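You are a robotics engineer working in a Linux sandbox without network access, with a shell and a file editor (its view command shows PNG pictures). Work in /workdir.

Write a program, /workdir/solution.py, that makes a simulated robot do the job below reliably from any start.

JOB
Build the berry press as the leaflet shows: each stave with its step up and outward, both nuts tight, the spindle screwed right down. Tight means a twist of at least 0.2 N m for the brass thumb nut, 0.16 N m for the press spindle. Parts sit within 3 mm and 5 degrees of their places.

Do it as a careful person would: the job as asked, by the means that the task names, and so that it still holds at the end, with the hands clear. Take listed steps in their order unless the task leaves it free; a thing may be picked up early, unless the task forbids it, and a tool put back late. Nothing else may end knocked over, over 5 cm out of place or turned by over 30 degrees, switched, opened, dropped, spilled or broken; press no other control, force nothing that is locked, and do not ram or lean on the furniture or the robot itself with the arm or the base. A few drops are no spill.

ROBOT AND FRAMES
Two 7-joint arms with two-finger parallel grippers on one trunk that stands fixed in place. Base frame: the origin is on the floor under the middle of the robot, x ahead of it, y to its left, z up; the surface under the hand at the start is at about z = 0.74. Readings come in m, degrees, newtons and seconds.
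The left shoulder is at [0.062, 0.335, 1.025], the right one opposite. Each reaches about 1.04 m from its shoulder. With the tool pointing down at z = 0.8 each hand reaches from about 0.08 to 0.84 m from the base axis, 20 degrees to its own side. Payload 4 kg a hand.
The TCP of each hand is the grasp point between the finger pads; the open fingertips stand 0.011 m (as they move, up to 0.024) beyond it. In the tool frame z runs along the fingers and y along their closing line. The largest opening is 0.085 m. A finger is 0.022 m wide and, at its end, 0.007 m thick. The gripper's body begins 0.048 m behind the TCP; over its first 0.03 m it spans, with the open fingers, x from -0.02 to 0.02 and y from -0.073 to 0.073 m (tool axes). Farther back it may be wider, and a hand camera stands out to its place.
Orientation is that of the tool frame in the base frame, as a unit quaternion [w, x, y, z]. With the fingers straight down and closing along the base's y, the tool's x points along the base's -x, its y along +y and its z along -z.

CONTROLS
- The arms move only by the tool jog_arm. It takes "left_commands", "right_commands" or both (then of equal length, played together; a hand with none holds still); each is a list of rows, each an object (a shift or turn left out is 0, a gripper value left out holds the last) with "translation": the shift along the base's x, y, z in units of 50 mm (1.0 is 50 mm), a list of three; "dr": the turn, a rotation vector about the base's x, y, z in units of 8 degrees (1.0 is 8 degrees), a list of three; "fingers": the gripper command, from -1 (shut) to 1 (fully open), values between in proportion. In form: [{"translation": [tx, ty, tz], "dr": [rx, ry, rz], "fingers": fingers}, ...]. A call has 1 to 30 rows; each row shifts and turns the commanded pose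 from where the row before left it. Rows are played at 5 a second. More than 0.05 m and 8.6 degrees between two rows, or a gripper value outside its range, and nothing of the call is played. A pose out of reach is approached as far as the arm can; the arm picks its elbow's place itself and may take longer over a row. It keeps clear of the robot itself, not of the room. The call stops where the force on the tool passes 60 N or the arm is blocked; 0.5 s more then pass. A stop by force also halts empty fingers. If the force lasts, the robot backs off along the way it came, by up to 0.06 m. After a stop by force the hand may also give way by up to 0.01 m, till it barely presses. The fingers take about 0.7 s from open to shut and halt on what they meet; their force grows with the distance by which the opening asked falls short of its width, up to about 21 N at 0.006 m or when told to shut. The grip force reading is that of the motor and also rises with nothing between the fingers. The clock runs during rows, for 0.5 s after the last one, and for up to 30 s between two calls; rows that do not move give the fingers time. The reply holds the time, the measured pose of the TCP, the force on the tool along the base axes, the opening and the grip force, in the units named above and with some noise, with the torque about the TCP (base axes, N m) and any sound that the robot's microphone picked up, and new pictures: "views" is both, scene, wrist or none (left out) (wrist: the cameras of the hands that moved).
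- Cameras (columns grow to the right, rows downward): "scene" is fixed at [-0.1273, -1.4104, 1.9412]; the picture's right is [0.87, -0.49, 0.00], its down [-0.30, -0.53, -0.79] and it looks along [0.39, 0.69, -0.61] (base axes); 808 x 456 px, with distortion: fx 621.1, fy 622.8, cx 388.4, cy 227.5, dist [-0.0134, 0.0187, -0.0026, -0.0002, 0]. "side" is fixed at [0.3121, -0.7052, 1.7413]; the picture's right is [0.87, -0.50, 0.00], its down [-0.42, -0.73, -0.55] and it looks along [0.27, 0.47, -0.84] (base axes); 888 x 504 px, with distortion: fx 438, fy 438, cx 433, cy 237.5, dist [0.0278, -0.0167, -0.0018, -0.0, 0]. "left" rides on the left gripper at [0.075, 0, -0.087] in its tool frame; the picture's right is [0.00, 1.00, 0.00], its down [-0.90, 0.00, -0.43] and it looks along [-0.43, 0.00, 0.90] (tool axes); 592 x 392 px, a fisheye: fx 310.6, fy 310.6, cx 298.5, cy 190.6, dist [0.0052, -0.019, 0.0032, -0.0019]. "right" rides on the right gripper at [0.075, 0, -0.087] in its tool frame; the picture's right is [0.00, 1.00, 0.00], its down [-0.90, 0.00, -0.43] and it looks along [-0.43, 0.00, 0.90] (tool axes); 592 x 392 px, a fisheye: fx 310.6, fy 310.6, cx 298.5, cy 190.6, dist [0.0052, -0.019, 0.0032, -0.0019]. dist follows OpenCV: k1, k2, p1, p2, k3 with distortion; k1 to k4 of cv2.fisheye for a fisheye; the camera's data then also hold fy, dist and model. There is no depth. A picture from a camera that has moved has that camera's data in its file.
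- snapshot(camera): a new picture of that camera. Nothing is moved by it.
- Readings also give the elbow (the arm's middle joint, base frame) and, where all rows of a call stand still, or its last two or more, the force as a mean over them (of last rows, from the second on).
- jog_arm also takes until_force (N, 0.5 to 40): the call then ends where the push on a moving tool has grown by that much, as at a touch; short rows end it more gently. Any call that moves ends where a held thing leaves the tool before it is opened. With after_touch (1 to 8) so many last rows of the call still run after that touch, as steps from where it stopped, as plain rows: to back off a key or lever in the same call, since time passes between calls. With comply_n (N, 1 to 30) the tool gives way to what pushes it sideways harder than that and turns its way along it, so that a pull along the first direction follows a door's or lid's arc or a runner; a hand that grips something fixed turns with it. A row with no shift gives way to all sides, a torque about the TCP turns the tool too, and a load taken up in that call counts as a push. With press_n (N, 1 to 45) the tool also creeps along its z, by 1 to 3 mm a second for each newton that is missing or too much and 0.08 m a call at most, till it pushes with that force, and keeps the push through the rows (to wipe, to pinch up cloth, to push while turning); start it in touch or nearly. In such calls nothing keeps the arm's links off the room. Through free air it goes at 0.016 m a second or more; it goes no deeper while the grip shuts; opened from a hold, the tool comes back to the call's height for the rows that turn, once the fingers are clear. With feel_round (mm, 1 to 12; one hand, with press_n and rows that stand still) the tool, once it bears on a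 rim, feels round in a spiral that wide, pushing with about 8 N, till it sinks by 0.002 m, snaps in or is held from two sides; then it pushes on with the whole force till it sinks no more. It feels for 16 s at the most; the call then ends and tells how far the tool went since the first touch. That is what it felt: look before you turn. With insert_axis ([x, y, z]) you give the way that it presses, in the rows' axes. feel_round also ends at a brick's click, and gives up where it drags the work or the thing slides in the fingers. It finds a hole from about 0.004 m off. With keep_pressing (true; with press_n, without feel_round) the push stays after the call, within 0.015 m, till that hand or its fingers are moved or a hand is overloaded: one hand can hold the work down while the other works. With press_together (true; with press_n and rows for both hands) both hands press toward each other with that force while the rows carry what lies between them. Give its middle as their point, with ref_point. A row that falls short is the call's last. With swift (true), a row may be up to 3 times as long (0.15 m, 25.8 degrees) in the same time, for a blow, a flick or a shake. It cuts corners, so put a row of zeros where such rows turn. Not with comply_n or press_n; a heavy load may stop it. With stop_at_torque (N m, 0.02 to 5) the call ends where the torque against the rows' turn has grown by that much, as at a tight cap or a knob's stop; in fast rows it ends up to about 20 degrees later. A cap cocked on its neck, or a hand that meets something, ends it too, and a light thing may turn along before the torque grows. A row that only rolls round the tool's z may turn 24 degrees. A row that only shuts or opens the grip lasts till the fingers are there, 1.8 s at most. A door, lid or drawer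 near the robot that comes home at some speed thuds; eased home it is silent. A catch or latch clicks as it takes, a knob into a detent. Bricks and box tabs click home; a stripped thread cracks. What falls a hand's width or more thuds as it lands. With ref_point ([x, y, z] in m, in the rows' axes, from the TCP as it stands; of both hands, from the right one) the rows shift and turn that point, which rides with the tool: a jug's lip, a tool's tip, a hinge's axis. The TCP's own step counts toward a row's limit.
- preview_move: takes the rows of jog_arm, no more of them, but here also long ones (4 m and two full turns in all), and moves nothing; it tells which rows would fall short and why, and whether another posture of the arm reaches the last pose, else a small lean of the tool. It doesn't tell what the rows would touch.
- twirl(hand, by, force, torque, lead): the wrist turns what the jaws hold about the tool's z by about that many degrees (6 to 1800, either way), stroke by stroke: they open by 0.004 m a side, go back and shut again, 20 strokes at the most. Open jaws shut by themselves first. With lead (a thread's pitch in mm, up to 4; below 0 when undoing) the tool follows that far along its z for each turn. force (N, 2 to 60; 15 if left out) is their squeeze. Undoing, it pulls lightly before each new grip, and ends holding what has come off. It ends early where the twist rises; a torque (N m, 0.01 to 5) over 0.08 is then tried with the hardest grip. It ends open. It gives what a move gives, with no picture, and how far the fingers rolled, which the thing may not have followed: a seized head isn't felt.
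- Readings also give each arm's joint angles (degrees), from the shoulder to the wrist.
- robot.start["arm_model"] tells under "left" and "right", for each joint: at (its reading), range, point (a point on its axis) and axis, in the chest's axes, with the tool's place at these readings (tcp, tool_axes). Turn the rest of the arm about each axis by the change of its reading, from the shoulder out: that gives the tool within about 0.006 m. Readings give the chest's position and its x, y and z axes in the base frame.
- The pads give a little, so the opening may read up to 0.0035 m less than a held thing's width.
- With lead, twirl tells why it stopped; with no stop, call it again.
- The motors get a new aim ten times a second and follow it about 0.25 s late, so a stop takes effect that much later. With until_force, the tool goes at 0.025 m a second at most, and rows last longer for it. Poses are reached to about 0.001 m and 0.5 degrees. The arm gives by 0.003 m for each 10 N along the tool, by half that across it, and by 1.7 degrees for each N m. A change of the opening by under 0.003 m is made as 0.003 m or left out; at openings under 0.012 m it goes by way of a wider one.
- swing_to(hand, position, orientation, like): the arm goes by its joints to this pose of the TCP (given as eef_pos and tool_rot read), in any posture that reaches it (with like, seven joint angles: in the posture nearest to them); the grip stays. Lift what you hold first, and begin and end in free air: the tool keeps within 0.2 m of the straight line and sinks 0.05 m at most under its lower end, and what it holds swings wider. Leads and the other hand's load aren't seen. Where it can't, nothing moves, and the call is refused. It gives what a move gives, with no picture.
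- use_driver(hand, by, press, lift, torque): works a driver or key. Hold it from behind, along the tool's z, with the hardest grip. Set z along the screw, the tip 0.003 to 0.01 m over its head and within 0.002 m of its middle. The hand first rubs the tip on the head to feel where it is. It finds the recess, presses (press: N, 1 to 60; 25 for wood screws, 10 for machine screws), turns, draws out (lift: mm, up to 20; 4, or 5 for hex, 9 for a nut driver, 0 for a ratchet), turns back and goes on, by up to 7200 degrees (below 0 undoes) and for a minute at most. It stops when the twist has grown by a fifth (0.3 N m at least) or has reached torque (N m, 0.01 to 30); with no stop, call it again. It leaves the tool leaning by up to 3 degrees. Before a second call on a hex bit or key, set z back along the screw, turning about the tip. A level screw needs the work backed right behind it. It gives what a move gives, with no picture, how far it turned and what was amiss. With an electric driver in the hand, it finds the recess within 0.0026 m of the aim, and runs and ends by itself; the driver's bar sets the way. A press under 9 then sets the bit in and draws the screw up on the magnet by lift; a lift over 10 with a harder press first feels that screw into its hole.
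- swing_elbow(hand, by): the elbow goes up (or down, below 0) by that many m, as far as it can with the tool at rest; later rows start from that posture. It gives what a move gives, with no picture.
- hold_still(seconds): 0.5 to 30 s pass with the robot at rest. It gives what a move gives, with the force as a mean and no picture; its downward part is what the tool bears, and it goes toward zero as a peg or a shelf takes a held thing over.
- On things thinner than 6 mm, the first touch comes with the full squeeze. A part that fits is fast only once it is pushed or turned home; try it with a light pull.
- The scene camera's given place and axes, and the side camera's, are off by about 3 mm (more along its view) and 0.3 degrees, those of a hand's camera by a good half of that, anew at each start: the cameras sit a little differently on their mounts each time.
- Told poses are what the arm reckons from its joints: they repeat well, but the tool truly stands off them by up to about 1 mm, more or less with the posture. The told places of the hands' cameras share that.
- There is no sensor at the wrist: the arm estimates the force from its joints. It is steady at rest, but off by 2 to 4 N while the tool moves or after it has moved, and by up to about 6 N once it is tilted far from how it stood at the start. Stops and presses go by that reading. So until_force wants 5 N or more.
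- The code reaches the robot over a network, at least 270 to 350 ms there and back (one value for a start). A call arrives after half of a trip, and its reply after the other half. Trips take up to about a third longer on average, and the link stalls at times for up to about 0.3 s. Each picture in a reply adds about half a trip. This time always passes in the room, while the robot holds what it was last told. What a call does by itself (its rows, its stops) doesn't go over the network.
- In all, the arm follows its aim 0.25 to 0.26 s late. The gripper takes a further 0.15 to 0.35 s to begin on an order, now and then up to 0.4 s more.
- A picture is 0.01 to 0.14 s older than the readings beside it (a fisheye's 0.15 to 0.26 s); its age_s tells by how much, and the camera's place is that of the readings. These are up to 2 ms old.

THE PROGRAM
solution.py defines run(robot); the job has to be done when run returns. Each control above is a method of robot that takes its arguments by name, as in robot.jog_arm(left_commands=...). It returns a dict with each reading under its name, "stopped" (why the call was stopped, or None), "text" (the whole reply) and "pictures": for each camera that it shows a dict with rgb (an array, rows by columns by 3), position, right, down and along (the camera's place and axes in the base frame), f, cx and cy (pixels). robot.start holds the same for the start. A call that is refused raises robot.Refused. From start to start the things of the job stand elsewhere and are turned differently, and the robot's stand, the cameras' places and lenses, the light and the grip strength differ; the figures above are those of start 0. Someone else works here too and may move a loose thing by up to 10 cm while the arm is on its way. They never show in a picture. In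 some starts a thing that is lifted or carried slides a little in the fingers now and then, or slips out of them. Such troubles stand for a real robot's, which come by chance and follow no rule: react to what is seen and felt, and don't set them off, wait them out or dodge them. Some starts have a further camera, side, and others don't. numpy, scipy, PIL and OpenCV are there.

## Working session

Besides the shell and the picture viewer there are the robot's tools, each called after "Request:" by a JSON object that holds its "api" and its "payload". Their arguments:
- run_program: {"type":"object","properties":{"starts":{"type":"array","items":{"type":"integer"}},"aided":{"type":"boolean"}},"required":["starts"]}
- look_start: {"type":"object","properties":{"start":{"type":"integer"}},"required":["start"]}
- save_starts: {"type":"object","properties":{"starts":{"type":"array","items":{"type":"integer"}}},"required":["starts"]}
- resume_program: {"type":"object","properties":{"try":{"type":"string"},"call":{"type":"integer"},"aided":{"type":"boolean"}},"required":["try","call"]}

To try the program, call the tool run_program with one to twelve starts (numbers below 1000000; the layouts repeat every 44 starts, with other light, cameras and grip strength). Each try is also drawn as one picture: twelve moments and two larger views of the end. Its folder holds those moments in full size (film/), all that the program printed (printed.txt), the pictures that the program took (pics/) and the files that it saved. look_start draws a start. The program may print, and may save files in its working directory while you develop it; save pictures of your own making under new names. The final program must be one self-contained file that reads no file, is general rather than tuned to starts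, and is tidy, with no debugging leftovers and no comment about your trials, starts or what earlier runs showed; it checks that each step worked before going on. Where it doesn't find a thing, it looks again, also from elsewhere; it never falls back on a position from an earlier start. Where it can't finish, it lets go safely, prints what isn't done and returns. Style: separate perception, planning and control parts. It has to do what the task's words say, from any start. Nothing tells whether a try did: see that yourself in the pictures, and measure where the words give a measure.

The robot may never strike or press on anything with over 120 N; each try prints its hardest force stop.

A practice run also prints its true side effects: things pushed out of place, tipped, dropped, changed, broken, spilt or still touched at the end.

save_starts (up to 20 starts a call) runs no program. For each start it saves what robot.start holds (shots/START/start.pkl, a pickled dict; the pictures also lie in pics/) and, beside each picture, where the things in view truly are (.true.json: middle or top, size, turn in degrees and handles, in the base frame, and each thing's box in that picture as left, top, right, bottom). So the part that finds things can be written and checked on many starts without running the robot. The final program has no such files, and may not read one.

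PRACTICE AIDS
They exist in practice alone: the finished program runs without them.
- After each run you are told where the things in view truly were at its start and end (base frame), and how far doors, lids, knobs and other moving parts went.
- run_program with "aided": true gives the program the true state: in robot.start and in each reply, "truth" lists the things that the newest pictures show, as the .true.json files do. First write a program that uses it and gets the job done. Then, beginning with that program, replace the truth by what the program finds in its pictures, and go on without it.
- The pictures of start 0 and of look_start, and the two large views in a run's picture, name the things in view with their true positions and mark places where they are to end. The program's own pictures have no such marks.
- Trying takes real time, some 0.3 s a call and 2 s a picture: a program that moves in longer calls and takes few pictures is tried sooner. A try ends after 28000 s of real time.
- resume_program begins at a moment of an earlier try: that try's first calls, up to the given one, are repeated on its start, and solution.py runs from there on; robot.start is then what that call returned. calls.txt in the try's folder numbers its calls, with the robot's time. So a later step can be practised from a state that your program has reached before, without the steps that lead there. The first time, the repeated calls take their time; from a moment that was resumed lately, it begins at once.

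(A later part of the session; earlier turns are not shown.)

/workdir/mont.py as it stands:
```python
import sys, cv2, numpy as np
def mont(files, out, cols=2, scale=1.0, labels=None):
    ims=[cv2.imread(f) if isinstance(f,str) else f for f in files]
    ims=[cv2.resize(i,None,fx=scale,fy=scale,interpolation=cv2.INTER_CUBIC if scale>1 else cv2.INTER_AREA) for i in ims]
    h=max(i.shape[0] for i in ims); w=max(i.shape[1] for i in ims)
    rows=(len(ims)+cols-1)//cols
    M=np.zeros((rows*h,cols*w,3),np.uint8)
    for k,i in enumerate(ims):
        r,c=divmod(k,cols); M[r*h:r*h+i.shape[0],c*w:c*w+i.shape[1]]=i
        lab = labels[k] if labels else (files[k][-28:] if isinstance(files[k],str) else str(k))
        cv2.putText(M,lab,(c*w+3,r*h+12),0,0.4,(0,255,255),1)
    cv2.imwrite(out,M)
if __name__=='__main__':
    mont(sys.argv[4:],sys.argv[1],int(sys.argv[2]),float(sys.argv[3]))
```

```bash
cd /workdir; cat src/f_control.py src/g_skills.py src/h_job.py; cat dev/h/common.py dev/dbg.py
```

```text
# =====================================================================================
# Control
# =====================================================================================

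ROW_SHIFT, ROW_TURN, MAX_ROWS = 0.05, 8.0, 30
BRISK, STEADY, SLOW, CREEP = 0.04, 0.02, 0.006, 0.002


def quaternion(pose):
    x, y, z, w = Rotation.from_matrix(pose[:3, :3]).as_quat()
    return [float(w), float(x), float(y), float(z)]


def rows_along(start, poses):
    """Rows through the poses and the pose where they end. The robot reads three decimals,
    so each row makes up for the rounding of the one before."""
    rows, now = [], start
    for pose in poses:
        shift = np.round((pose[:3, 3] - now[:3, 3]) / ROW_SHIFT, 3)
        turn = np.round(rotation_between(now, pose) / ROW_TURN, 3)
        rows.append({"translation": shift.tolist(), "dr": turn.tolist()})
        now = frame(now[:3, 3] + shift * ROW_SHIFT) @ turned(turn * ROW_TURN) @ frame(-now[:3, 3]) @ now
    return rows, now


class Link:
    """The robot and its latest readings."""

    def __init__(self, robot):
        self.robot, self.readings = robot, robot.start

    def call(self, control, **arguments):
        try:
            reply = getattr(self.robot, control)(**arguments)
        except self.robot.Refused as refusal:
            raise Trouble(f"{control} was refused: {refusal}") from None
        if "left_eef_pos" in reply:
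            self.readings = reply
        return reply


class Hand:
    """One arm with its gripper and camera.

    `aim` is the pose that it was last told; `load` is the thing that it holds, in the tool frame.
    """

    def __init__(self, link, side):
        self.link, self.side = link, side
        self.aim = self.pose
        self.mount = np.eye(4)
        self.load, self.load_name, self.grip = None, None, None

    def reading(self, name):
        return self.link.readings[f"{self.side}_{name}"]

    @property
    def pose(self):
        w, x, y, z = self.reading("tool_rot")
        pose = frame(self.reading("eef_pos"))
        pose[:3, :3] = Rotation.from_quat([x, y, z, w]).as_matrix()
        return pose

    @property
    def opening(self):
        return self.reading("grip_width")

    @property
    def force(self):
        return np.array(self.reading("wrist_force"))

    @property
    def body(self):
        """The gripper with its load, in the tool frame."""
        return joined(gripper(np.eye(4), self.opening), *([self.load] if self.load else []))

    @property
    def carried(self):
        """The load where it is in the room."""
        return self.load.at(self.pose @ self.load.pose)

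    def pose_for(self, goal):
        """The tool's pose that brings the load to this goal."""
        return goal @ inverse(self.load.pose)

    def holds(self, width):
        return max(0.002, width - 0.004) < self.opening < width + 0.003

    def play(self, rows, **options):
        return self.link.call("jog_arm", **{f"{self.side}_commands": rows}, **options)

    def follow(self, poses, **options):
        """Goes through the poses, one row each. Gives the reason if the arm stopped early."""
        for first in range(0, len(poses), MAX_ROWS):
            rows, end = rows_along(self.aim, poses[first:first + MAX_ROWS])
            reply = self.play(rows, **options)
            self.aim = self.pose if reply["stopped"] or "press_n" in options else end
            if reply["stopped"]:
                return reply["stopped"]
        return None

    def go(self, *targets, pace=BRISK, **options):
        """Moves in straight lines from target to target."""
        poses, start = [], self.aim
        for target in targets:
            poses += line_between(self.side, start, target, pace)
            start = target
        return self.follow(poses, **options)

    def move(self, *targets, pace=BRISK):
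        """Moves through free air, and makes sure that the hand arrives."""
        for _ in range(2):
            stopped = self.go(*targets, pace=pace)
            if stopped:
                raise Trouble(f"the {self.side} hand {stopped}")
            if (np.linalg.norm(place_of(self.pose) - place_of(self.aim)) < 0.003
                    and np.linalg.norm(rotation_between(self.pose, self.aim)) < 2):
                return
            self.aim, targets = self.pose, targets[-1:]
        raise Trouble(f"the {self.side} hand falls short of its aim")

    def settle(self, target, point=(0, 0, 0), tolerance=0.0004):
        """Trims the aim till a point in the tool frame is over the place that it has at `target`."""
        for _ in range(4):
            miss = (apply(self.pose, point) - apply(target, point)) * (1, 1, 0)
            if np.linalg.norm(miss) < tolerance:
                return
            self.go(shifted(self.aim, -0.9 * miss))

    def touch(self, way, force=6.0, pace=CREEP):
        """Shifts the hand by `way` or till it meets something. True if it did."""
        start, along = self.aim, unit(np.asarray(way, float))
        stopped = self.go(shifted(start, way), pace=pace, until_force=force)
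        if stopped and "row's line" in stopped:
            self.aim = shifted(start, along * (along @ (place_of(self.pose) - place_of(start))))
        return bool(stopped)

    def swing(self, target):
        """Takes the arm to the target in a posture with the elbow up and the wrist unwound."""
        self.link.call("swing_to", hand=self.side, position=place_of(target).tolist(),
                       orientation=quaternion(target), like=easy_joints(self.side, target))
        self.aim = target

    def rest(self, rows=2, **options):
        return self.play([{}] * rows, **options)

    def set_opening(self, opening):
        self.play([{"fingers": float(np.clip(2 * opening / MAX_OPENING - 1, -1, 1))}])

    def look(self):
        reply = self.rest(views="wrist")
        return View(reply["pictures"][self.side], place_of(self.pose), self.opening, self.mount)


PARK = {"left": tool_pose((0.24, 0.5, 1.08), 45), "right": tool_pose((0.24, -0.5, 1.08), -45)}
HOVER = 0.05
IN_HAND = (0.0015, 0.0008, 0.001, 1.0, 2.0, 0.5)
SEARCH = np.vstack([[(0, 0, 0)] * 2, ring(1, 0, 4), ring(1.5, 0, 4, 45), ring(2.2, 0, 8)])


class Worker:
    """The two hands' skills: travelling, looking closely, taking, seating and letting go."""

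    def __init__(self, robot):
        self.link = Link(robot)
        self.hands = {side: Hand(self.link, side) for side in SHOULDER}
        self.scene = Scene()

    def partner(self, hand):
        return self.hands["left" if hand.side == "right" else "right"]

    def travel(self, hand, target):
        other = self.partner(hand)
        points = np.vstack([self.scene.obstacles(), other.body.at(other.pose).surface(0.012)])
        hand.move(*route(hand.side, hand.aim, target, hand.body, points))

    def park(self, hand):
        if gap(hand.aim, PARK[hand.side]) > 0.02:
            self.travel(hand, PARK[hand.side])

    def use(self, side):
        """This hand, with the other one out of its way."""
        hand = self.hands[side]
        self.park(self.partner(hand))
        return hand

    def measure(self, name, views, freedom=ON_TABLE, hidden_by=()):
        """Fits a thing that stands or lies on something level; the scene takes the result if it is good."""
        thing, others = self.scene[name], self.scene.others(name) + list(hidden_by)
        pivot = frame(place_of(thing.pose))
        if thing.kind == "pan":
            fit = fit_holes(thing, views, freedom, others, (4, 3, 2), pivot)
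        else:
            fit = fit_outline(thing, views, freedom, others, CONTRAST.get(thing.kind), (8, 4, 3, 2), pivot)
        if fit.good():
            thing.pose = fit.pose
        return fit

    def measure_load(self, hand, view):
        """Finds how the load sits in the fingers. False if the picture does not show that well."""
        thing = hand.load.at(view.tool @ hand.load.pose)
        pivot = view.tool @ frame((0, 0, fingertip(hand.opening) - 0.008))
        if thing.kind == "pan":
            fit = fit_holes(thing, [view], (0.003, 0.003, 0.003, 4, 4, 3), (), (6, 4, 3, 2), pivot)
        else:
            fit = fit_outline(thing, [view], IN_HAND, self.scene.others(), CONTRAST.get(thing.kind), (6, 4, 3, 2), pivot)
        if fit.good():
            hand.load.pose = inverse(view.tool) @ fit.pose
        return fit.good()

    def take(self, hand, name, grip, draw=0.03):
        """Grips a thing after a close look at it and lifts it by `draw`."""
        thing = self.scene[name]
        hand.set_opening(grip.opening)
        self.travel(hand, within_reach(hand.side, backed(thing.pose @ grip.pose, HOVER)))
        if not self.measure(name, [hand.look()]).good():
            raise Trouble(f"the {name} is not where it was")
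        pose = thing.pose @ grip.pose
        near = backed(pose, 0.022)
        hand.move(near)
        hand.settle(near)
        if hand.touch(0.022 * pose[:3, 2], 10, SLOW):
            hand.move(backed(hand.aim, HOVER))
            raise Trouble(f"the fingers met something on the way to the {name}")
        self.close_on(hand, name, grip)
        hand.move(raised(hand.aim, draw), pace=0.01)

    def close_on(self, hand, name, grip):
        hand.set_opening(0)
        if not hand.holds(grip.width):
            hand.set_opening(grip.opening)
            hand.move(backed(hand.aim, HOVER), pace=STEADY)
            raise Trouble(f"the fingers did not get hold of the {name}")
        thing = self.scene.things.pop(name)
        miss = inverse(hand.pose) @ thing.pose @ grip.pose
        held = frame((miss[0, 3], 0, miss[2, 3])) @ inverse(grip.pose)
        hand.load, hand.load_name, hand.grip = thing.at(held), name, grip

    def let_go(self, hand, pose=None, draw=0.035):
        """Opens and draws back. The scene gets the load at `pose`, else where the hand had it."""
        self.scene.things[hand.load_name] = hand.carried if pose is None else hand.load.at(pose)
        hand.load = None
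        hand.set_opening(hand.grip.width + 0.009)
        hand.move(backed(hand.aim, draw), pace=0.01)

    def seat(self, hand, locate, entry, enough, step=0.001, force=6):
        """Lowers the load into a close fit, trying round about where it catches.

        `locate()` looks and gives the load's goal. It can first catch at the height `entry`
        over that goal, and is taken to be in once it is less than `enough` over it.
        """
        for attempt, offset in enumerate(SEARCH):
            if attempt in (0, 1, 6, 10):
                goal = locate()
            hover = raised(hand.pose_for(shifted(goal, offset * step)), entry + 0.003)
            hand.move(raised(hover, 0.003), hover, pace=0.01)
            hand.settle(hover, place_of(hand.load.pose))
            hand.touch(-(entry + 0.003 - enough + 0.004) * UP, force)
            if hand.carried.pose[2, 3] - goal[2, 3] < enough:
                return goal
            hand.move(raised(hand.aim, hover[2, 3] + 0.003 - hand.aim[2, 3]), pace=SLOW)
        raise Trouble(f"the {hand.load_name} does not go into its place")


# =====================================================================================
# The job
# =====================================================================================

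class Job(Worker):
    """The leaflet's steps."""

    def obtain(self, name, goals, rise):
        """Gets a part into a hand with a grip that suits one of its goals. Gives the hand and that goal."""
        thing, points = self.scene[name], self.scene.obstacles(name)

        def placing(side, grip):
            return choose_goal(side, inverse(grip.pose), grip.width + 0.009, goals, rise, points)

        side, grip = choose_grip(thing, fitting_grips(thing.kind), points, lambda s, g: placing(s, g)[1])
        if side is None:
            raise Trouble(f"no hand can bring the {name} to its place")
        hand = self.use(side)
        self.take(hand, name, grip)
        return hand, placing(side, grip)[0]

    def fit_stave(self, name, slot):
        pan = self.scene["pan"]
        hand, goal = self.obtain(name, [pan.pose @ PAN_SLOTS[slot]], 0.1)
        lookout = raised(hand.pose_for(goal), STAVE_LENGTH + 0.012)
        lookout = shifted(lookout, (place_of(pan.pose) - place_of(goal) + 0.02 * lookout[:3, 0]) * (1, 1, 0))

        def locate():
            self.travel(hand, lookout)
            view = hand.look()
            if not (self.measure_load(hand, view) and self.measure("pan", [view], hidden_by=[hand.carried]).good()):
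                raise Trouble("the stave or the pan is not seen well")
            place = pan.pose @ PAN_SLOTS[slot]
            hand.move(raised(hand.pose_for(place), STAVE_LENGTH + 0.008), raised(hand.pose_for(place), 0.03), pace=STEADY)
            return place

        goal = self.seat(hand, locate, PAN_PLATE - SLOT_FLOOR, 0.012)
        hand.touch(-0.012 * UP)
        self.let_go(hand, goal)
import time,os
def tb(link,*names):
    r=link.call('snapshot',camera='scene')
    print([(t['centre'],t['yaw'],t['tilt']) for t in r.get('truth',[]) if any(n in t['name'] for n in names)])
def view_pose(point,yaw,h,back=0.03):
    return tool_pose(np.array([point[0],point[1],h])-back*heading(yaw),yaw)
CALLS=[0]; JOB=[None]; LOG=open('log.txt','w'); T0=time.time()
def log(*a): print('[%d]'%CALLS[0],*a,file=LOG,flush=True)
def say(*a): print('[%d]'%CALLS[0],*a); log(*a)
_call=Link.call
def call(self,control,**k):
    CALLS[0]+=1
    r=_call(self,control,**k)
    if r.get('stopped') and 'as much as was asked' not in r['stopped']: log('STOP',control,r['stopped'])
    if r.get('sound') or 'sound' in r['text'] or 'heard' in r['text']: log('SOUND',[l for l in r['text'].split('\n') if 'sound' in l or 'heard' in l])
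    return r
Link.call=call
_look=Hand.look
def look(self):
    v=_look(self); j=JOB[0]; _n[0]=CALLS[0]-1
    keep(v,self.side[0],(j.scene.others()+[h.carried if h is not self else h.load.at(v.tool@h.load.pose) for h in j.hands.values() if h.load]) if j else [])
    return v
Hand.look=look
_fit=fit_pose
def fit_pose(thing,views,*a,**k):
    f=_fit(thing,views,*a,**k); log('fit',thing.kind,dps(thing.pose,f.pose),'%.2f'%f.support,f.count); return f
_touch=Hand.touch
def touch(self,way,*a,**k):
    z=self.pose[2,3]; r=_touch(self,way,*a,**k); log('touch',np.round(np.array(way)*1000,1),r,'went %.1f'%(1000*(self.pose[2,3]-z)),ps(self.carried.pose) if self.load else ps(self.pose),self.force); return r
Hand.touch=touch
def save(job,tag):
    d=dict(calls=CALLS[0],things={n:(t.kind,t.pose) for n,t in job.scene.things.items()},
           hands={s:dict(aim=h.aim,mount=h.mount,load=h.load and (h.load.kind,h.load.pose),name=h.load_name,grip=h.grip and h.grip.__dict__) for s,h in job.hands.items()},
           scene={k:v for k,v in job.scene.__dict__.items() if k!='things'},
           job={k:v for k,v in job.__dict__.items() if k not in('link','hands','scene')})
    pickle.dump(d,open('s_%s.pkl'%tag,'wb')); log('saved',tag,'clock',job.link.readings['clock'],'real %.0f'%(time.time()-T0))
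def restore(job,run,tag):
    import glob
    d=pickle.load(open(glob.glob('/workdir/runs/%03d_*/s_%s.pkl'%(run,tag))[0],'rb')); CALLS[0]=d['calls']; JOB[0]=job
    job.scene.things={n:Thing(k,p) for n,(k,p) in d['things'].items()}; job.scene.__dict__.update(d['scene']); job.__dict__.update(d['job'])
    for s,e in d['hands'].items():
        h=job.hands[s]; h.aim,h.mount,h.load_name=e['aim'],e['mount'],e['name']; h.load=e['load'] and Thing(*e['load'])
        if e['grip']: h.grip=Grip.__new__(Grip); h.grip.__dict__.update(e['grip'])
def held_fit(job,hand,free=(0.002,0.002,0.002,3,3,3),z=0.012):
    v=hand.look()
    t=hand.load.at(v.tool@hand.load.pose)
    f=fit_outline(t,[v],free,job.scene.others(),CONTRAST.get(t.kind),(8,4,3,2),v.tool@frame((0,0,z)))
    return v,f
def txt(r): say(r['text'][:r['text'].find('clock')] if 'clock' in r['text'] else r['text'], r.get('stopped'))
def brief(r): return {k:v for k,v in r.items() if k not in('text','pictures','truth') and not k.startswith(('left','right','chest'))}
def nutz(hand,base,y,guess):
    v=hand.look()
    n=Thing('nut',base.pose@frame((0,y,ROD_TOP+guess)),[Tube(0.0128,(0.001,0.0135),'brass')])
    f=fit_outline(n,[v],(0.0003,0.0003,0.006,0,0,0),(),None,(8,5,3,2)); z=f.pose[2,3]-TABLE_Z-ROD_TOP; say('nut z %.1f %.2f'%(z*1000,f.support)); return z
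def spfit(job,hands,guess,free=(0.001,0.001,0.005,2,2,8)):
    vs=[h.look() for h in hands]
    f=fit_outline(Thing('spindle',guess),vs,free,job.scene.others('spindle'),None,(10,6,4,3,2)); say('spindle',ps(f.pose),'%.2f'%f.support); return f.pose
import pickle
np.set_printoptions(suppress=True,linewidth=200)
def ps(T): return '[%.4f %.4f %.4f y%.1f t%.1f]'%(*T[:3,3],yaw_of(T),tilt_of(T))
def dps(A,B):
    D=inverse(A)@B; return str(np.round(D[:3,3]*1000,1))+str(np.round(rotation_between(np.eye(4),D),1))
def st(h,tag=''):
    print(tag,h.side[0],np.round(place_of(h.pose),4),'e',np.round((h.pose-h.aim)[:3,3]*1000,1),'F',h.force,'T',h.reading('ft_torque'),'w',h.opening,h.reading('gripper_force'),'t',h.link.readings['clock'])
_n=[0]
def keep(v,tag,things=()):
    _n[0]+=1
    pickle.dump({'rgb':v.rgb.astype(np.uint8),'focal':v.focal,'centre':v.centre,'dist':v.dist,'tool':v.tool,'opening':v.opening,'mount':v.mount,'things':[(t.kind,t.pose) for t in things]},open('v%03d_%s.pkl'%(_n[0],tag),'wb'))
    return v
def truth(link,name):
    return [t for t in link.readings.get('truth',[]) if name in t['name']]
```

```bash
cd /workdir; ls dev dev/h; for f in p3 p4 p9 p10 p11 p12 p13 p14; do echo "### $f"; cat dev/h/$f.py; done; cat dev/plan.py
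```

```text
dev:
cal0.py
core.py
dbg.py
det.py
dims.py
e1.py
e2.py
e3.py
e4.py
h
h5.npy
kin0.py
m1.py
m2.py
off.py
plan.py
scenes.pkl
t.py
truth.pkl
util.py
vu.py
xlib.py

dev/h:
common.py
p1.py
p10.py
p11.py
p12.py
p13.py
p14.py
p15.py
p16.py
p17.py
p18.py
p19.py
p2.py
p20.py
p21.py
p22.py
p23.py
p24.py
p3.py
p4.py
p5.py
p6.py
p7.py
p8.py
p9.py
q1.py
### p3
def run(robot):
    link=Link(robot); L,R=Hand(link,'left'),Hand(link,'right')
    S=pickle.load(open('/workdir/runs/010_start5/state.pkl','rb')); L.mount=S['mount']; base=Thing('base',S['base'])
    pan=Thing('pan',frame((0.5583,0.2960,0.74),175.5))
    g=pan.pose@tool_pose((-0.064,0,0.025+0.024),90)
    print(L.go(g,pace=SLOW)); st(L,'at')
    g=pan.pose@tool_pose((-0.0695,0,0.025+0.024),90)
    print(L.go(g,pace=CREEP)); st(L,'out')
    g=pan.pose@tool_pose((-0.0695,0,0.008+0.024),90)
    print(L.go(g,pace=CREEP,until_force=6)); st(L,'down')
    keep(L.look(),'in',[pan])
    L.set_opening(0); L.rest(3); st(L,'grip')
    v=keep(L.look(),'grip',[pan])
    f=fit_holes(pan.at(pan.pose@frame((-0.005,0,0))),[v],(0.003,0.003,0,0,0,3),radii=(5,3,2)); print(ps(f.pose),f.support,f.count)
    held=inverse(L.pose)@f.pose
    print(L.go(raised(g,0.05),pace=SLOW)); L.rest(3); st(L,'up')
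    v=keep(L.look(),'held',[pan.at(L.pose@held)])
    f=fit_holes(pan.at(L.pose@held),[v],(0.003,0.003,0.003,4,4,3),radii=(7,5,3,2),pivot=L.pose); print(ps(f.pose),f.support,f.count,dps(L.pose@held,f.pose))
    tb(link,'pan','base')
    pickle.dump(dict(mount=L.mount,base=base.pose,held=inverse(L.pose)@f.pose),open('state.pkl','wb'))
### p4
def run(robot):
    link=Link(robot); L,R=Hand(link,'left'),Hand(link,'right')
    S=pickle.load(open('/workdir/runs/011_start5/state.pkl','rb')); L.mount=S['mount']; base=Thing('base',frame((0.5098,0.0368,0.74),188.6)); held=S['held']
    goal=base.pose@frame((-0.0015,0,BASE_TOP)); pan=Thing('pan',goal)
    g=goal@inverse(held)
    print(L.go(raised(L.aim,0.2),raised(g,0.19),raised(g,0.025))); st(L,'over')
    v=keep(L.look(),'held',[pan.at(L.pose@held),base])
    f=fit_holes(pan.at(L.pose@held),[v],(0.003,0.003,0.003,4,4,3),radii=(5,3,2),pivot=L.pose); print(ps(f.pose),f.support,f.count,dps(L.pose@held,f.pose))
    held=inverse(L.pose)@f.pose; g=goal@inverse(held)
    print(L.go(raised(g,0.014),pace=SLOW));print(L.go(raised(g,-0.004),pace=CREEP,until_force=7)); st(L,'down'); print(ps(L.pose@held))
    L.set_opening(0.012); L.rest(3); st(L,'open')
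    v=keep(L.look(),'open',[pan,base]); f=fit_holes(pan,[v],(0.004,0.004,0.003,0,0,3),radii=(6,3,2)); print(dps(base.pose,f.pose),f.support,f.count)
    print(L.go(shifted(L.aim,-0.002*heading(188.6)),pace=CREEP)); st(L,'back')
    print(L.go(raised(L.aim,0.03),pace=SLOW)); st(L,'up')
    v=keep(L.look(),'open',[pan,base]); f=fit_holes(pan,[v],(0.004,0.004,0.003,0,0,3),radii=(6,3,2)); print(dps(base.pose,f.pose),f.support,f.count)
    pan.pose=f.pose
    L.go(raised(L.aim,0.18),tool_pose((0.3,0.45,1.05),30)); L.set_opening(0.085)
    tb(link,'pan','base')
    vs=[]
    for yaw in (-80,10,100):
        R.go(view_pose(place_of(pan.pose),yaw,0.97)); vs.append(keep(R.look(),'cal',[pan,base]))
    R.mount,pan.pose=calibrate_mount(vs,pan); print(dps(np.eye(4),R.mount),ps(pan.pose))
    rack=Thing('rack',frame((0.580,-0.230,0.74),174))
    staves=[Thing('stave',rack.pose@s) for s in RACK_SLOTS]
    R.set_opening(0.022)
    vs=[]
    for yaw,p in ((-96,(0.58,-0.17)),(-6,(0.55,-0.23)),(84,(0.58,-0.29))):
        R.go(tool_pose((*p,0.96),yaw)); vs.append(keep(R.look(),'rack',[rack]+staves))
    for s in staves:
        f=fit_outline(s,vs,(0.002,0.002,0.001,1,1,2),others=[rack]+[o for o in staves if o is not s]); print(dps(s.pose,f.pose),round(f.support,2),f.count); s.pose=f.pose
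    pickle.dump(dict(mountL=L.mount,mountR=R.mount,base=base.pose,pan=pan.pose,staves=[s.pose for s in staves],rack=rack.pose),open('state.pkl','wb'))
### p9
def run(robot):
    job=Job(robot); restore(job,20,'staves')
    L,R=job.hands['left'],job.hands['right']; S=job.scene
    pan=S['pan']
    hand,goal=job.obtain('hoop',turns_of(pan.pose@frame((0,0,SLOT_FLOOR+STAVE_STEP+0.014)),'hoop'),0.05)
    say(hand.side,ps(goal),ps(hand.grip.pose)); st(hand,'held')
    v=hand.look()
    t=hand.load.at(v.tool@hand.load.pose)
    f=fit_outline(t,[v],(0.002,0.002,0.002,5,5,3),S.others(),GREEN,(10,6,4,3,2),v.tool@frame((0,0,0.016)))
    hand.load.pose=inverse(v.tool)@f.pose; say(ps(f.pose))
    job.travel(hand,raised(hand.pose_for(goal),0.025))
    v=hand.look(); st(hand,'over')
    save(job,'hoopover')
    hand.settle(hand.aim)
    hand.touch(-0.03*UP,6); st(hand,'down'); say(dps(goal,hand.carried.pose))
    hand.look()
    job.let_go(hand,raised(goal,-0.014)); hand.look()
    tb(job.link,'hoop')
    save(job,'hoop')
### p10
def held_fit(job,hand,free=(0.002,0.002,0.002,3,3,3)):
    v=hand.look()
    t=hand.load.at(v.tool@hand.load.pose)
    f=fit_outline(t,[v],free,job.scene.others(),CONTRAST.get(t.kind),(8,4,3,2),v.tool@frame((0,0,0.012)))
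    return v,f
def run(robot):
    job=Job(robot); restore(job,22,'hoop')
    L,R=job.hands['left'],job.hands['right']; S=job.scene
    pan=S['pan']; base=S['base']
    hand,goal=job.obtain('stamp',turns_of(pan.pose@frame((0,0,PAN_PLATE)),'stamp'),0.1)
    say(hand.side,ps(goal)); st(hand,'held')
    v,f=held_fit(job,hand,(0.002,0.001,0.002,1,3,0)); hand.load.pose=inverse(v.tool)@f.pose
    job.travel(hand,raised(hand.pose_for(goal),0.09))
    v,f=held_fit(job,hand,(0.002,0.001,0.002,1,3,0)); st(hand,'over')
    hand.settle(hand.aim)
    hand.touch(-0.095*UP,6,SLOW); st(hand,'down'); say(dps(goal,hand.carried.pose))
    hand.look()
    job.let_go(hand,goal); hand.look()
    tb(job.link,'stamp')
    save(job,'stamp')
    for name,y in (('post0',ROD_Y),('post1',-ROD_Y)):
        del_pts=None
        goals=turns_of(base.pose@frame((0,y,BASE_TOP)),'post')
        hand,goal=job.obtain(name,goals,0.18)
        say(hand.side,ps(goal)); st(hand,'held')
        v,f=held_fit(job,hand,(0.002,0.001,0.002,1,3,0))
        job.travel(hand,raised(hand.pose_for(goal),0.19))
        v,f=held_fit(job,hand,(0.002,0.001,0.002,1,3,0)); st(hand,'over')
        save(job,name+'over')
        break
### p11
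def held_fit(job,hand,free=(0.002,0.002,0.002,3,3,3)):
    v=hand.look()
    t=hand.load.at(v.tool@hand.load.pose)
    f=fit_outline(t,[v],free,job.scene.others(),CONTRAST.get(t.kind),(8,4,3,2),v.tool@frame((0,0,0.012)))
    return v,f
def run(robot):
    job=Job(robot); restore(job,23,'post0over')
    L,R=job.hands['left'],job.hands['right']; S=job.scene
    pan=S['pan']; base=S['base']
    hand=L
    for name,y in (('post0',ROD_Y),('post1',-ROD_Y)):
        if name=='post0':
            goal=base.pose@frame((0,y,BASE_TOP),yaw_of(L.carried.pose)-yaw_of(base.pose))
        else:
            hand,goal=job.obtain(name,turns_of(base.pose@frame((0,y,BASE_TOP)),'post'),0.18)
            v,f=held_fit(job,hand,(0.002,0.001,0.002,1,3,0)); hand.load.pose=inverse(v.tool)@f.pose
            job.travel(hand,raised(hand.pose_for(goal),0.18))
        job.seat(hand,lambda:goal,ROD_TOP-BASE_TOP,ROD_TOP-BASE_TOP-0.008); st(hand,'in')
        hand.touch(-0.165*UP,8,SLOW); st(hand,'down'); say(dps(goal,hand.carried.pose))
        job.let_go(hand,goal,0.08); hand.look()
        tb(job.link,'post')
    L.set_opening(0.085)
    b=S['beam']
    for p,yaw in ((0,-90),(0,0),(0.09,-17),(-0.09,-17)):
        job.travel(L,view_pose(apply(b.pose,(p,0,0)),yaw,0.93 if p==0 else 0.9,0.03)); L.look()
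    job.use('right'); R.set_opening(0.085)
    for n,yaw,h in (('nut0',-60,0.86),('nut1',-60,0.86),('spindle',0,0.82),('spindle',90,0.82)):
        job.travel(R,view_pose(place_of(S[n].pose),yaw,h,0.02)); R.look()
    job.park(R)
    save(job,'posts')
### p12
def run(robot):
    job=Job(robot); restore(job,24,'posts')
    L,R=job.hands['left'],job.hands['right']; S=job.scene
    pan=S['pan']; base=S['base']; S['beam'].pose=frame((0.3537,0.0504,0.74),73.24)
    vs=[]
    for yaw in (-40,50):
        job.travel(L,view_pose(place_of(base.pose),yaw,1.03,0.03)); vs.append(L.look())
    f=fit_outline(base,vs,(0.002,0.002,0,0,0,1),S.others('base'),None,(4,3,2)); base.pose=f.pose
    hand,goal=job.obtain('beam',turns_of(base.pose@frame((0,0,BASE_TOP+POST_HEIGHT),90),'beam'),0.06)
    say(hand.side,ps(goal)); st(hand,'held')
    v,f=held_fit(job,hand,(0.002,0.001,0.001,1,2,1)); hand.load.pose=inverse(v.tool)@f.pose
    job.travel(hand,raised(hand.pose_for(goal),0.055))
    v,f=held_fit(job,hand,(0.002,0.001,0.001,1,2,1))
    job.seat(hand,lambda:goal,0.04,0.032); st(hand,'in')
    hand.touch(-0.035*UP,8,SLOW); st(hand,'down'); say(dps(goal,hand.carried.pose))
    job.let_go(hand,goal,0.05); hand.look()
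    save(job,'beam')
    goals=turns_of(base.pose@frame((0,ROD_Y,ROD_TOP)),'nut')
    hand,goal=job.obtain('nut0',goals,0.03)
    say(hand.side,ps(goal)); st(hand,'held')
    v,f=held_fit(job,hand,(0.002,0.001,0.001,1,2,0)); hand.load.pose=inverse(v.tool)@f.pose
    hover=raised(hand.pose_for(goal),0.006)
    job.travel(hand,raised(hover,0.02)); hand.look(); hand.move(hover); hand.settle(hover); hand.look()
    hand.touch(-0.012*UP,5); st(hand,'on'); say(dps(goal,hand.carried.pose))
    save(job,'nutover')
### p13
def run(robot):
    job=Job(robot); restore(job,25,'nutover')
    L,R=job.hands['left'],job.hands['right']; S=job.scene
    base=S['base']; hand=L
    hand.load.pose[:2,3]=(-0.0007,0)
    goal=base.pose@frame((0,ROD_Y,ROD_TOP),yaw_of(L.carried.pose)-yaw_of(base.pose))
    hover=raised(hand.pose_for(goal),0.004)
    hand.move(raised(hand.aim,0.007),hover,pace=SLOW); hand.settle(hover)
    hand.touch(-0.012*UP,5); st(hand,'on'); say(dps(goal,hand.carried.pose))
    save(job,'nuton')
    for k in range(2):
        r=job.link.call('twirl',hand='left',by=360,lead=2.0,torque=0.3); say(r['text'] if k==0 else r['text'][:300]); st(hand); hand.aim=hand.pose
        hand.look()
    say({k:v for k,v in r.items() if k not in('text','pictures') and not k.startswith(('left','right'))})
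### p14
def run(robot):
    job=Job(robot); restore(job,26,'nuton'); CALLS[0]=461
    L,R=job.hands['left'],job.hands['right']; S=job.scene
    base=S['base']; hand=L; hand.load=None
    hand.aim=hand.pose
    hand.move(raised(hand.aim,-0.0095),pace=SLOW); z=-0.0116
    for k in range(7):
        r=job.link.call('twirl',hand='left',by=360,lead=1.25,torque=0.3); say(brief(r)); st(hand); hand.aim=hand.pose
        z=nutz(hand,base,0.1,z-0.001)
        if r['stopped']: break
    say(r['text'][-600:])
    save(job,'nut')
from vu import *
import time
ALL=pickle.load(open('dev/scenes.pkl','rb'))
def scene(s):
    S=Scene(); S.table=ALL[s][1]; n={}
    for k,p in ALL[s][0]:
        n[k]=n.get(k,0)+1; S.things[k+(' %d'%n[k] if k in('stave','post','nut') else '')]=Thing(k,p)
    return S
def gs(g,pose): T=pose@g.pose; return 'lean%.0f'%(180-tilt_of(T))
def move(S,name,clear,out):
    side,grip,goal=plan_move(S[name],S.obstacles(name),clear,S.table)
    out.append('%s>%s %s/%s (%.2f %.2f)'%(name,side[0],gs(grip,S[name].pose),gs(grip,goal),*goal[:2,3])); S[name].pose=goal
def fit(S,name,goals,rise,out):
    for _ in range(3):
        th,pts=S[name],S.obstacles(name)
        pl=lambda s,g:choose_goal(s,g,goals,rise,pts)
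        side,grip=choose_grip(th,fitting_grips(th.kind),pts,lambda s,g:pl(s,g)[1])
        if side:
            i,c=pl(side,grip); c0=effort(side,th.pose@grip.pose)
            if max(c,c0)>0.5 or th.kind!='stave': out.append('%s:%s%s'%(name[:4],side[0],'(%.1f,%.1f)'%(c0,c) if max(c,c0)>0.5 else ''))
            th.pose=goals[i]; return
        move(S,name,np.zeros((0,3)),out)
    out.append('FAIL '+name)
if __name__=='__main__':
  ims=[]
  for s in [int(a) for a in sys.argv[1:]] or STARTS:
    t=time.time(); S=scene(s); out=[]
    try:
        site,names=choose_site(S); b=S['base']
        out.append('site %.2f %.2f turn %.0f'%(*site[:2,3],wrap(yaw_of(site)-yaw_of(b.pose))))
        clear=np.vstack([b.at(blend(b.pose,site,k)).surface() for k in (0.5,1)])
        for n in names: move(S,n,clear,out)
        g=plan_carry(b,site,S.obstacles('base')); out.append('carry '+' '.join(gs(x,b.pose) for x in g.values())); b.pose=site
        ims.append(mosaic(survey(s),S.others()))
        P=site@frame((0,0,BASE_TOP))
        fit(S,'pan',[P],0.03,out)
        for n,k in zip(STAVES,(3,4,5,6,7,8,9,0,1,2)): fit(S,n,[P@PAN_SLOTS[k]],0.1,out)
        fit(S,'hoop',turns_of(P@frame((0,0,0.093)),'hoop'),0.04,out); S['hoop'].pose=raised(S['hoop'].pose,-0.014)
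        fit(S,'stamp',turns_of(P@frame((0,0,PAN_PLATE)),'stamp'),0.1,out)
        for n,r in zip(POSTS,RODS): fit(S,n,turns_of(P@r,'post'),0.18,out)
        fit(S,'beam',turns_of(P@frame((0,0,POST_HEIGHT),90),'beam'),0.06,out)
        for n,r in zip(NUTS,RODS): fit(S,n,turns_of(site@r@frame((0,0,ROD_TOP)),'nut'),0.03,out)
        fit(S,'spindle',turns_of(site@frame((0,0,0.174)),'spindle'),0.03,out)
    except Trouble as e: out.append('TROUBLE %s'%e)
    print(s,' | '.join(out),'%.0fs'%(time.time()-t),flush=True)
  show(ims[-12:],3)
```

```bash
cd /workdir; for f in p15 p16 p17 p18 p19 p20 p21 p22 p23 q1; do echo "### $f"; cat dev/h/$f.py; done; cat dev/vu.py dev/det.py
```

```text
### p15
def run(robot):
    job=Job(robot); restore(job,27,'nut')
    L,R=job.hands['left'],job.hands['right']; S=job.scene
    base=S['base']; hand=L
    hand.aim=hand.pose; a0=hand.aim
    hand.set_opening(0); hand.rest(3); st(hand,'grip')
    def tz(): r=hand.rest(4); return r['left_ft_torque'][2],round(wrap(yaw_of(hand.pose)-yaw_of(a0)),2)
    out=[tz()]
    for k in range(10):
        hand.go(hand.aim@frame(yaw=0.5)); out.append(tz())
    say(out)
    hand.set_opening(0.036); say(tz()); hand.go(a0)
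    for tq in (0.3,0.4,0.6):
        r=job.link.call('twirl',hand='left',by=90,lead=1.25,torque=tq); say(tq,brief(r)); st(hand); hand.aim=hand.pose
        z=nutz(hand,base,0.1,-0.017)
### p16
def run(robot):
    job=Job(robot); restore(job,27,'nut')
    L,R=job.hands['left'],job.hands['right']; S=job.scene
    base=S['base']; L.aim=L.pose; L.move(raised(L.aim,0.04))
    S.things['nut0']=Thing('nut',base.pose@frame((0,0.1,0.174)))
    S['spindle'].pose=frame((0.3353,-0.225,0.746),-82.6)@turned((0,86.7,0))
    g=Grip((0,0,BAR_Z),0.002,0,0,BAR_LENGTH,0.014)
    g=[g for g in [Grip((0,0,BAR_Z),0.002,yaw,lean,BAR_LENGTH,0.014) for yaw in (0,180) for lean in (-60,60)] if effort('right',S['spindle'].pose@g.pose)<0.3][0]
    sp=S['spindle']
    job.use('right'); job.take(R,'spindle',g,0.05); st(R,'held'); R.look()
    goal,c=choose_goal('right',R.load.pose,0.065,turns_of(base.pose@frame((0,0,0.174)),'spindle'),0.03,S.obstacles()); say(ps(goal),c)
    job.travel(R,raised(R.pose_for(goal),0.03)); st(R); say(R.reading('joint angles'))
    v=R.look()
    save(job,'spover')
### p17
def run(robot):
    job=Job(robot); restore(job,29,'spover')
    L,R=job.hands['left'],job.hands['right']; S=job.scene
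    base=S['base']
    goal=frame(apply(base.pose,(0,0,0.174)),yaw_of(R.carried.pose))
    # side camera
    L.set_opening(0.085)
    job.travel(L,tool_pose((0.5,0.17,0.99),60,leaning(-90,35)))
    v=L.look(); vr=R.look()
    f=fit_outline(R.carried.at(R.carried.pose@frame(yaw=6)),[v,vr],(0.002,0.002,0.002,2,2,8),[],None,(10,6,4,3,2)); say(dps(R.carried.pose,f.pose),f.support)
    hover=raised(R.pose_for(goal),0.005); R.move(hover); R.settle(hover,place_of(R.load.pose))
    R.touch(-0.025*UP,6); st(R,'down'); say(dps(goal,R.carried.pose)); L.look(); R.look()
    save(job,'spin')
    job.let_go(R); L.look(); R.look(); st(R)
    save(job,'sploose')
### p18
def run(robot):
    job=Job(robot); restore(job,30,'spin')
    L,R=job.hands['left'],job.hands['right']; S=job.scene
    base=S['base']
    goal=frame(apply(base.pose,(0,0,0.174)),yaw_of(R.carried.pose))
    R.move(raised(R.aim,0.008),pace=SLOW)
    v=L.look(); vr=R.look()
    f=fit_outline(R.carried.at(R.carried.pose@frame(yaw=6)),[v,vr],(0.002,0.002,0.002,2,2,8),[],None,(6,4,3,2)); say(dps(R.carried.pose,f.pose),f.support)
    R.load.pose=inverse(R.pose)@f.pose
    goal=frame(apply(base.pose,(0,0,0.174)),yaw_of(R.carried.pose))
    for off in SEARCH[1:10]:
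        hover=raised(R.pose_for(shifted(goal,off*0.0008)),0.003); R.move(hover); R.settle(hover,place_of(R.load.pose),0.0003)
        R.touch(-0.02*UP,6); say(off[:2],dps(goal,R.carried.pose),R.force)
        if R.carried.pose[2,3]<goal[2,3]-0.003: break
        R.move(raised(R.aim,0.005),pace=SLOW)
    L.look(); R.look()
    save(job,'spin')
### p19
def run(robot):
    job=Job(robot); restore(job,30,'spin'); CALLS[0]=527
    L,R=job.hands['left'],job.hands['right']; S=job.scene
    R.aim=R.pose; st(R); L.look()
    for k in range(6):
        R.go(raised(R.aim,0.001)); R.rest(3); st(R)
    L.look(); R.look()
    say(R.reading('joint angles'))
### p20
def run(robot):
    job=Job(robot); restore(job,30,'spin')
    L,R=job.hands['left'],job.hands['right']; S=job.scene
    C=np.array([0.5102,0.0367,0.914])
    R.move(raised(R.aim,0.008),pace=SLOW)
    def refit():
        vs=[L.look(),R.look()]
        f=fit_outline(R.carried,vs,(0.002,0.002,0.002,2,2,8),[],None,(6,4,3,2)); return f.pose
    R.load.pose=R.load.pose@frame(yaw=7)
    R.load.pose=inverse(R.pose)@refit(); yaw=46
    def pull():
        z=R.pose[2,3]; R.go(raised(R.aim,0.007),pace=CREEP); R.rest(2); dz=R.pose[2,3]-z
        if dz<0.003: R.go(raised(R.aim,-0.007),pace=SLOW)
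        return dz<0.003
    def turn(a):
        M=frame(C)@frame(yaw=a/3)@frame(-C); p=[M@R.aim]; p.append(M@p[-1]); p.append(M@p[-1]); R.follow(p)
    for off in ((0,0),(1.2,0),(0,1.2),(-1.2,0),(0,-1.2),(2,0),(-2,0)):
        goal=frame(C+np.array([*off,0])*0.001,yaw)
        hover=raised(R.pose_for(goal),0.003); R.move(hover); R.settle(hover,place_of(R.load.pose),0.0003)
        R.touch(-0.012*UP,6); P=refit(); f=R.force; a=pull(); b=None
        if not a:
            R.touch(-0.012*UP,6); turn(-15); b=pull()
        say(off,np.round((place_of(P)-C)*1000,1),'tilt %.1f yaw %.1f'%(tilt_of(P),yaw_of(P)),f,a,b)
        if a or b:
            turn(15); 
            if b: turn(15)
            if pull():
                turn(15); say('more',pull())
        R.go(raised(R.aim,0.003)); R.load.pose=inverse(R.pose)@refit()
### p21
def run(robot):
    job=Job(robot); restore(job,30,'spin'); CALLS[0]=527
    L,R=job.hands['left'],job.hands['right']; S=job.scene
    R.aim=R.pose; C=np.array([0.5102,0.0367,0.9125])
    job.let_go(R,frame(C,44)); sp=S['spindle']
    job.park(L); R.set_opening(0.07)
    az=azimuth('right',C); say(az)
    def at(yaw,z): return backed(tool_pose((C[0],C[1],z+BAR_Z),yaw),fingertip(BAR_LENGTH)-0.009)
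    z=C[2]; yaw=44
    job.travel(R,raised(at(yaw,z),0.04)); R.move(at(yaw,z),pace=SLOW); R.settle(at(yaw,z))
    def meas():
        v=R.look(); f=fit_outline(sp.at(frame((C[0],C[1],z),yaw)),[v],(0.0003,0.0003,0.003,0,0,4),[],None,(6,4,3,2)); say('z %.1f yaw %.1f s %.2f'%(1000*(f.pose[2,3]-0.914),yaw_of(f.pose),f.support)); return f.pose[2,3]
    z=meas(); lead=0.004
    for k in range(4):
        R.set_opening(0); end=az-90; n=int(np.ceil((yaw-end)/20)); a0=R.aim
        poses=[frame(C)@frame((0,0,-lead*(yaw-end)*t/360),-(yaw-end)*t)@frame(-C)@a0 for t in np.arange(1,n+1)/n]
        s=R.follow(poses,stop_at_torque=0.15); st(R,s); z-=lead*(yaw-end)/360
        if s: break
        R.set_opening(0.07); yaw=end; z=meas(); yaw=end+180
        a0=R.aim; R.follow([frame(C)@frame(yaw=180*t)@frame(-C)@a0 for t in np.arange(1,9)/8]); R.move(at(yaw,z))
    job.z=z; job.yaw=yaw
    save(job,'screw')
### p22
def run(robot):
    job=Job(robot); restore(job,34,'screw')
    L,R=job.hands['left'],job.hands['right']; S=job.scene
    R.aim=R.pose; C=np.array([0.5102,0.0367,0.9125]); sp=S['spindle']
    az=azimuth('right',C); yaw=yaw_of(R.pose); z=job.z+0.002
    def at(yaw,z): return backed(tool_pose((C[0],C[1],z+BAR_Z),yaw),fingertip(BAR_LENGTH)-0.009)
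    def meas():
        v=R.look(); f=fit_outline(sp.at(frame((C[0],C[1],z),yaw)),[v],(0.0003,0.0003,0.003,0,0,4),[],None,(6,4,3,2)); say('z %.1f yaw %.1f s %.2f'%(1000*(f.pose[2,3]-0.914),yaw_of(f.pose),f.support)); return f.pose[2,3]
    R.set_opening(0.07); z=0.914-0.005; z=meas(); lead=0.005
    R.move(at(yaw,z)); R.settle(at(yaw,z))
    for k in range(12):
        if z-0.887<0.004: break
        R.set_opening(0); end=az-90; n=int(np.ceil((yaw-end)/20)); a0=R.aim
        poses=[a0@frame((0,0,lead*(yaw-end)*t/360),(yaw-end)*t) for t in np.arange(1,n+1)/n]
        s=R.follow(poses,stop_at_torque=0.45); st(R,s); z-=lead*(yaw-end)/360
        if s: break
        R.set_opening(0.07); yaw=end; z=meas(); yaw=end+180
        a0=R.aim; dz=R.pose[2,3]-at(yaw,z)[2,3]; R.follow([a0@frame((0,0,dz*t),-180*t) for t in np.arange(1,9)/8]); R.settle(at(yaw,z),tolerance=0.0006)
    job.z=z; job.yaw=yaw
    save(job,'screw')
### p23
def run(robot):
    job=Job(robot); restore(job,35,'screw')
    L,R=job.hands['left'],job.hands['right']; S=job.scene
    C=np.array([0.5102,0.0367,0.9125]); sp=S['spindle']
    az=azimuth('right',C); z=job.z; lead=0.005
    def screw(a,pace,**k):
        n=int(np.ceil(abs(a)/pace)); a0=R.aim
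        return R.follow([a0@frame((0,0,lead*a*t/360),a*t) for t in np.arange(1,n+1)/n],**k)
    def tz(): r=R.rest(4); return r['right_ft_torque'][2],round(yaw_of(R.pose),1),round(R.force[2],1)
    done=False
    for k in range(3):
        R.set_opening(0); out=[tz()]
        for j in range(9):
            s=screw(20,2,stop_at_torque=0.22); out.append(tz())
            if s: done=True; break
        say(out)
        if done: break
        R.set_opening(0.07); a0=R.aim; R.follow([a0@frame((0,0,0),-180*t) for t in np.arange(1,9)/8])
    save(job,'seated'); out=[]
    for j in range(12):
        screw(1,0.5); out.append(tz())
        if out[-1][0]>0.55: break
    say(out)
    R.set_opening(0.07); say(tz()); v=R.look()
    f=fit_outline(sp.at(frame((C[0],C[1],0.887),yaw_of(R.pose))),[v],(0.0003,0.0003,0.003,0,0,4),[],None,(6,4,3,2)); say('z %.1f yaw %.1f s %.2f'%(1000*(f.pose[2,3]-0.914),yaw_of(f.pose),f.support))
### q1
LOOKOUTS = ((0.45, 0.52, 25), (0.68, 0.44, 25), (0.68, 0.12, 25), (0.45, 0.17, 28))
def run(robot):
    job=Job(robot); JOB[0]=job
    for hand in job.hands.values():
        hand.move(raised(hand.aim,max(0,1.08-hand.aim[2,3])))
        hand.swing(PARK[hand.side])
        log(hand.reading('joint angles'),ps(hand.pose))
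    for hand in job.hands.values():
        s=1 if hand.side=='left' else -1
        for x,y,lean in LOOKOUTS:
            hand.move(tool_pose((x,s*y,1.07),0,leaning(0,lean))); hand.look(); log(hand.reading('joint angles'))
        hand.move(PARK[hand.side])
    save(job,'survey')
import sys; sys.path.insert(0,'/workdir/dev'); sys.path.insert(0,'/workdir')
from core import *
import core, glob, pickle, json, os
from mont import mont
exec(open('/workdir/dev/dbg.py').read())
def lv(f):
    d=pickle.load(open(f,'rb'))
    if 'reading' in d:
        r=d['reading']; side=min(('left','right'),key=lambda s:np.linalg.norm(np.array(r[s+'_eef_pos'])-d['position']))
        w,x,y,z=r[side+'_tool_rot']; T=frame(r[side+'_eef_pos']); T[:3,:3]=Rotation.from_quat([x,y,z,w]).as_matrix()
        return View(d,T[:3,3],r[side+'_grip_width'])
    v=View.__new__(View); v.__dict__.update(d); v.rgb=v.rgb.astype(np.float32); v._free=None
    if 'told' in d: v.tool[:3,:3]=d['told'][:3,:3]@CAMERA[:3,:3].T
    v.things=[Thing(k,p) for k,p in d['things'] if k in SHAPES]; v.name=f
    for k,val in getattr(View,'DEFAULTS',{}).items(): v.__dict__.setdefault(k,val)
    return v
def sv(s,side):
    r=pickle.load(open(f'/workdir/shots/{s}/start.pkl','rb'))
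    w,x,y,z=r[side+'_tool_rot']; T=frame(r[side+'_eef_pos']); T[:3,:3]=Rotation.from_quat([x,y,z,w]).as_matrix()
    return View(r['pictures'][side],T[:3,3],r[side+'_grip_width'])
def draw(v,things=None,s=2,box=None,mask=False,others=(),g=1.0):
    things=getattr(v,'things',[]) if things is None else things
    im=(255*(v.rgb[:,:,::-1]/255)**g).astype(np.uint8)
    im=cv2.resize(im,None,fx=s,fy=s,interpolation=cv2.INTER_CUBIC)
    if mask:
        m=cv2.resize(v.free,None,fx=s,fy=s)>0.5; e=m^cv2.erode(m.astype(np.uint8),np.ones((3,3))).astype(bool); im[e]=(255,255,0)
    for t in things:
        P,_=visible_outline(t,v,others)
        if t.kind=='pan': P=np.vstack([P,apply(t.pose,PAN_HOLES)])
        for u in (v.project(P)+0.5)*s-0.5: cv2.circle(im,(int(round(u[0]*8)),int(round(u[1]*8))),5,(255,0,255),-1,cv2.LINE_AA,3)
    if box is not None:
        if np.ndim(box[0])==1:
            c=v.project(np.array(box[0])); w=box[1]; h=box[2] if len(box)>2 else w; box=(c[0]-w,c[1]-h,c[0]+w,c[1]+h)
        x0,y0=int(box[0]*s),int(box[1]*s); W,H=int((box[2]-box[0])*s),int((box[3]-box[1])*s); B=1500
        im=cv2.copyMakeBorder(im,B,B,B,B,0)[y0+B:y0+B+H,x0+B:x0+B+W]
    return im
def show(ims,cols=3,out='v/a.png',labels=None): mont(ims,out,cols,1.0,labels)
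def ortho(v,pose,half,res,z=0.0,hy=None):
    hy=half if hy is None else hy
    xs=np.arange(-half,half,res)+res/2; ys=np.arange(-hy,hy,res)+res/2
    X,Y=np.meshgrid(xs,-ys); P=apply(pose,np.stack([X,Y,np.full_like(X,z)],-1))
    u=v.project(P).astype(np.float32)
    return cv2.remap(v.rgb[:,:,::-1].astype(np.uint8),u,None,cv2.INTER_CUBIC)
def grid(im,half,res,step=0.01,hy=None):
    im=im.copy(); hy=half if hy is None else hy
    for x in np.arange(-int(half/step),int(half/step)+1)*step:
        for y in np.arange(-int(hy/step),int(hy/step)+1)*step:
            cv2.circle(im,(int(round(((x+half)/res-0.5)*8)),int(round(((hy-y)/res-0.5)*8))),8,(255,0,255) if (x or y) else (0,0,255),-1,cv2.LINE_AA,3)
    return im
def fl(run,pat): return sorted(glob.glob(f'/workdir/runs/{run:03d}_*/v*{pat}*.pkl'))
os.chdir('/workdir')
def survey(s,run=None):
    d=sorted(glob.glob(f'/workdir/runs/{run or "03[89]"}_start{s}'))[-1]
    return [lv(f) for f in sorted(glob.glob(d+'/v*.pkl'))[:8]]
STARTS=[0,7,3,8,11,15,20,22,27,30,1,2,4,6]
def mosaic(vs,things=(),res=0.003,table=None):
    xs=np.arange(1.05,0.2,-res); ys=np.arange(0.8,-0.9,-res)
    X,Y=np.meshgrid(xs,ys,indexing='ij'); P=np.stack([X,Y,np.full_like(X,0.755)],-1)
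    best=np.zeros(X.shape); im=np.zeros(X.shape+(3,))
    for v in vs:
        u=v.project(P); w=v.sample(v.free,u)/np.linalg.norm(P-v.eye,axis=-1); m=w>best; im[m]=v.sample(v.rgb,u)[m]; best[m]=w[m]
    im=np.ascontiguousarray(im[:,:,::-1].astype(np.uint8))
    px=lambda p:np.round(np.stack([(0.8-p[...,1])/res,(1.05-p[...,0])/res],-1)).astype(np.int32)
    for t in things:
        for s in t.solids: cv2.polylines(im,[cv2.convexHull(px(apply(t.pose@s.pose,s.surface(0.005))))],True,(255,0,255),1)
        if t.kind!='stave': cv2.putText(im,t.kind[:3],tuple(int(a) for a in px(place_of(t.pose))+(6,-6)),0,0.35,(0,255,255),1)
    if table is not None: cv2.polylines(im,[px(table)],True,(0,0,255),1)
    return im
from vu import *
import time
TR=pickle.load(open('dev/truth.pkl','rb')); NM={'base':'press base','pan':'juice pan','hoop':'green hoop','stamp':'press stamp','post':'press post','stave':'basket stave'}
def err(s,t):
    if t.kind not in NM: return ''
    c=apply(t.pose,(0.016 if t.kind=='pan' else 0,0,0))[:2]; x=min([x for x in TR[s] if x['name']==NM[t.kind]],key=lambda x:np.linalg.norm(c-x['centre'][:2]))
    return '(%.0f%s)'%(1000*np.linalg.norm(c-x['centre'][:2]),',%.0f'%wrap(yaw_of(t.pose)-x['yaw']+90) if t.kind in('base','pan','stave') else '')
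ims=[]; ALL={}
for s in [int(a) for a in sys.argv[1:]] or STARTS:
    t=time.time(); vs=survey(s); S=Survey(vs); out=[]; th=[]
    for kind in ('base','leaflet','rack','pan','beam','hoop','stamp','block','post','post','spindle','nut','nut'):
        S.log=[]; x=S.find(kind,th); out.append('%s %s%s'%(kind[:3],' '.join(S.log[:2]).replace('0.','.'),err(s,x) if x else 'NONE'))
        if x is None: continue
        new=[x]+([Thing('stave',x.pose@sl) for sl in RACK_SLOTS] if kind=='rack' else [])
        if kind=='rack': out.append(err(s,new[1]))
        for n in new: S.discount(n); th.append(n)
    print(s,' '.join(out),'%.0fs'%(time.time()-t)); ims.append(mosaic(vs,th,table=S.table)); ALL[s]=([(t.kind,t.pose) for t in th],S.table)
if not sys.argv[1:]: pickle.dump(ALL,open('dev/scenes.pkl','wb'))
show(ims[-12:],3)
```

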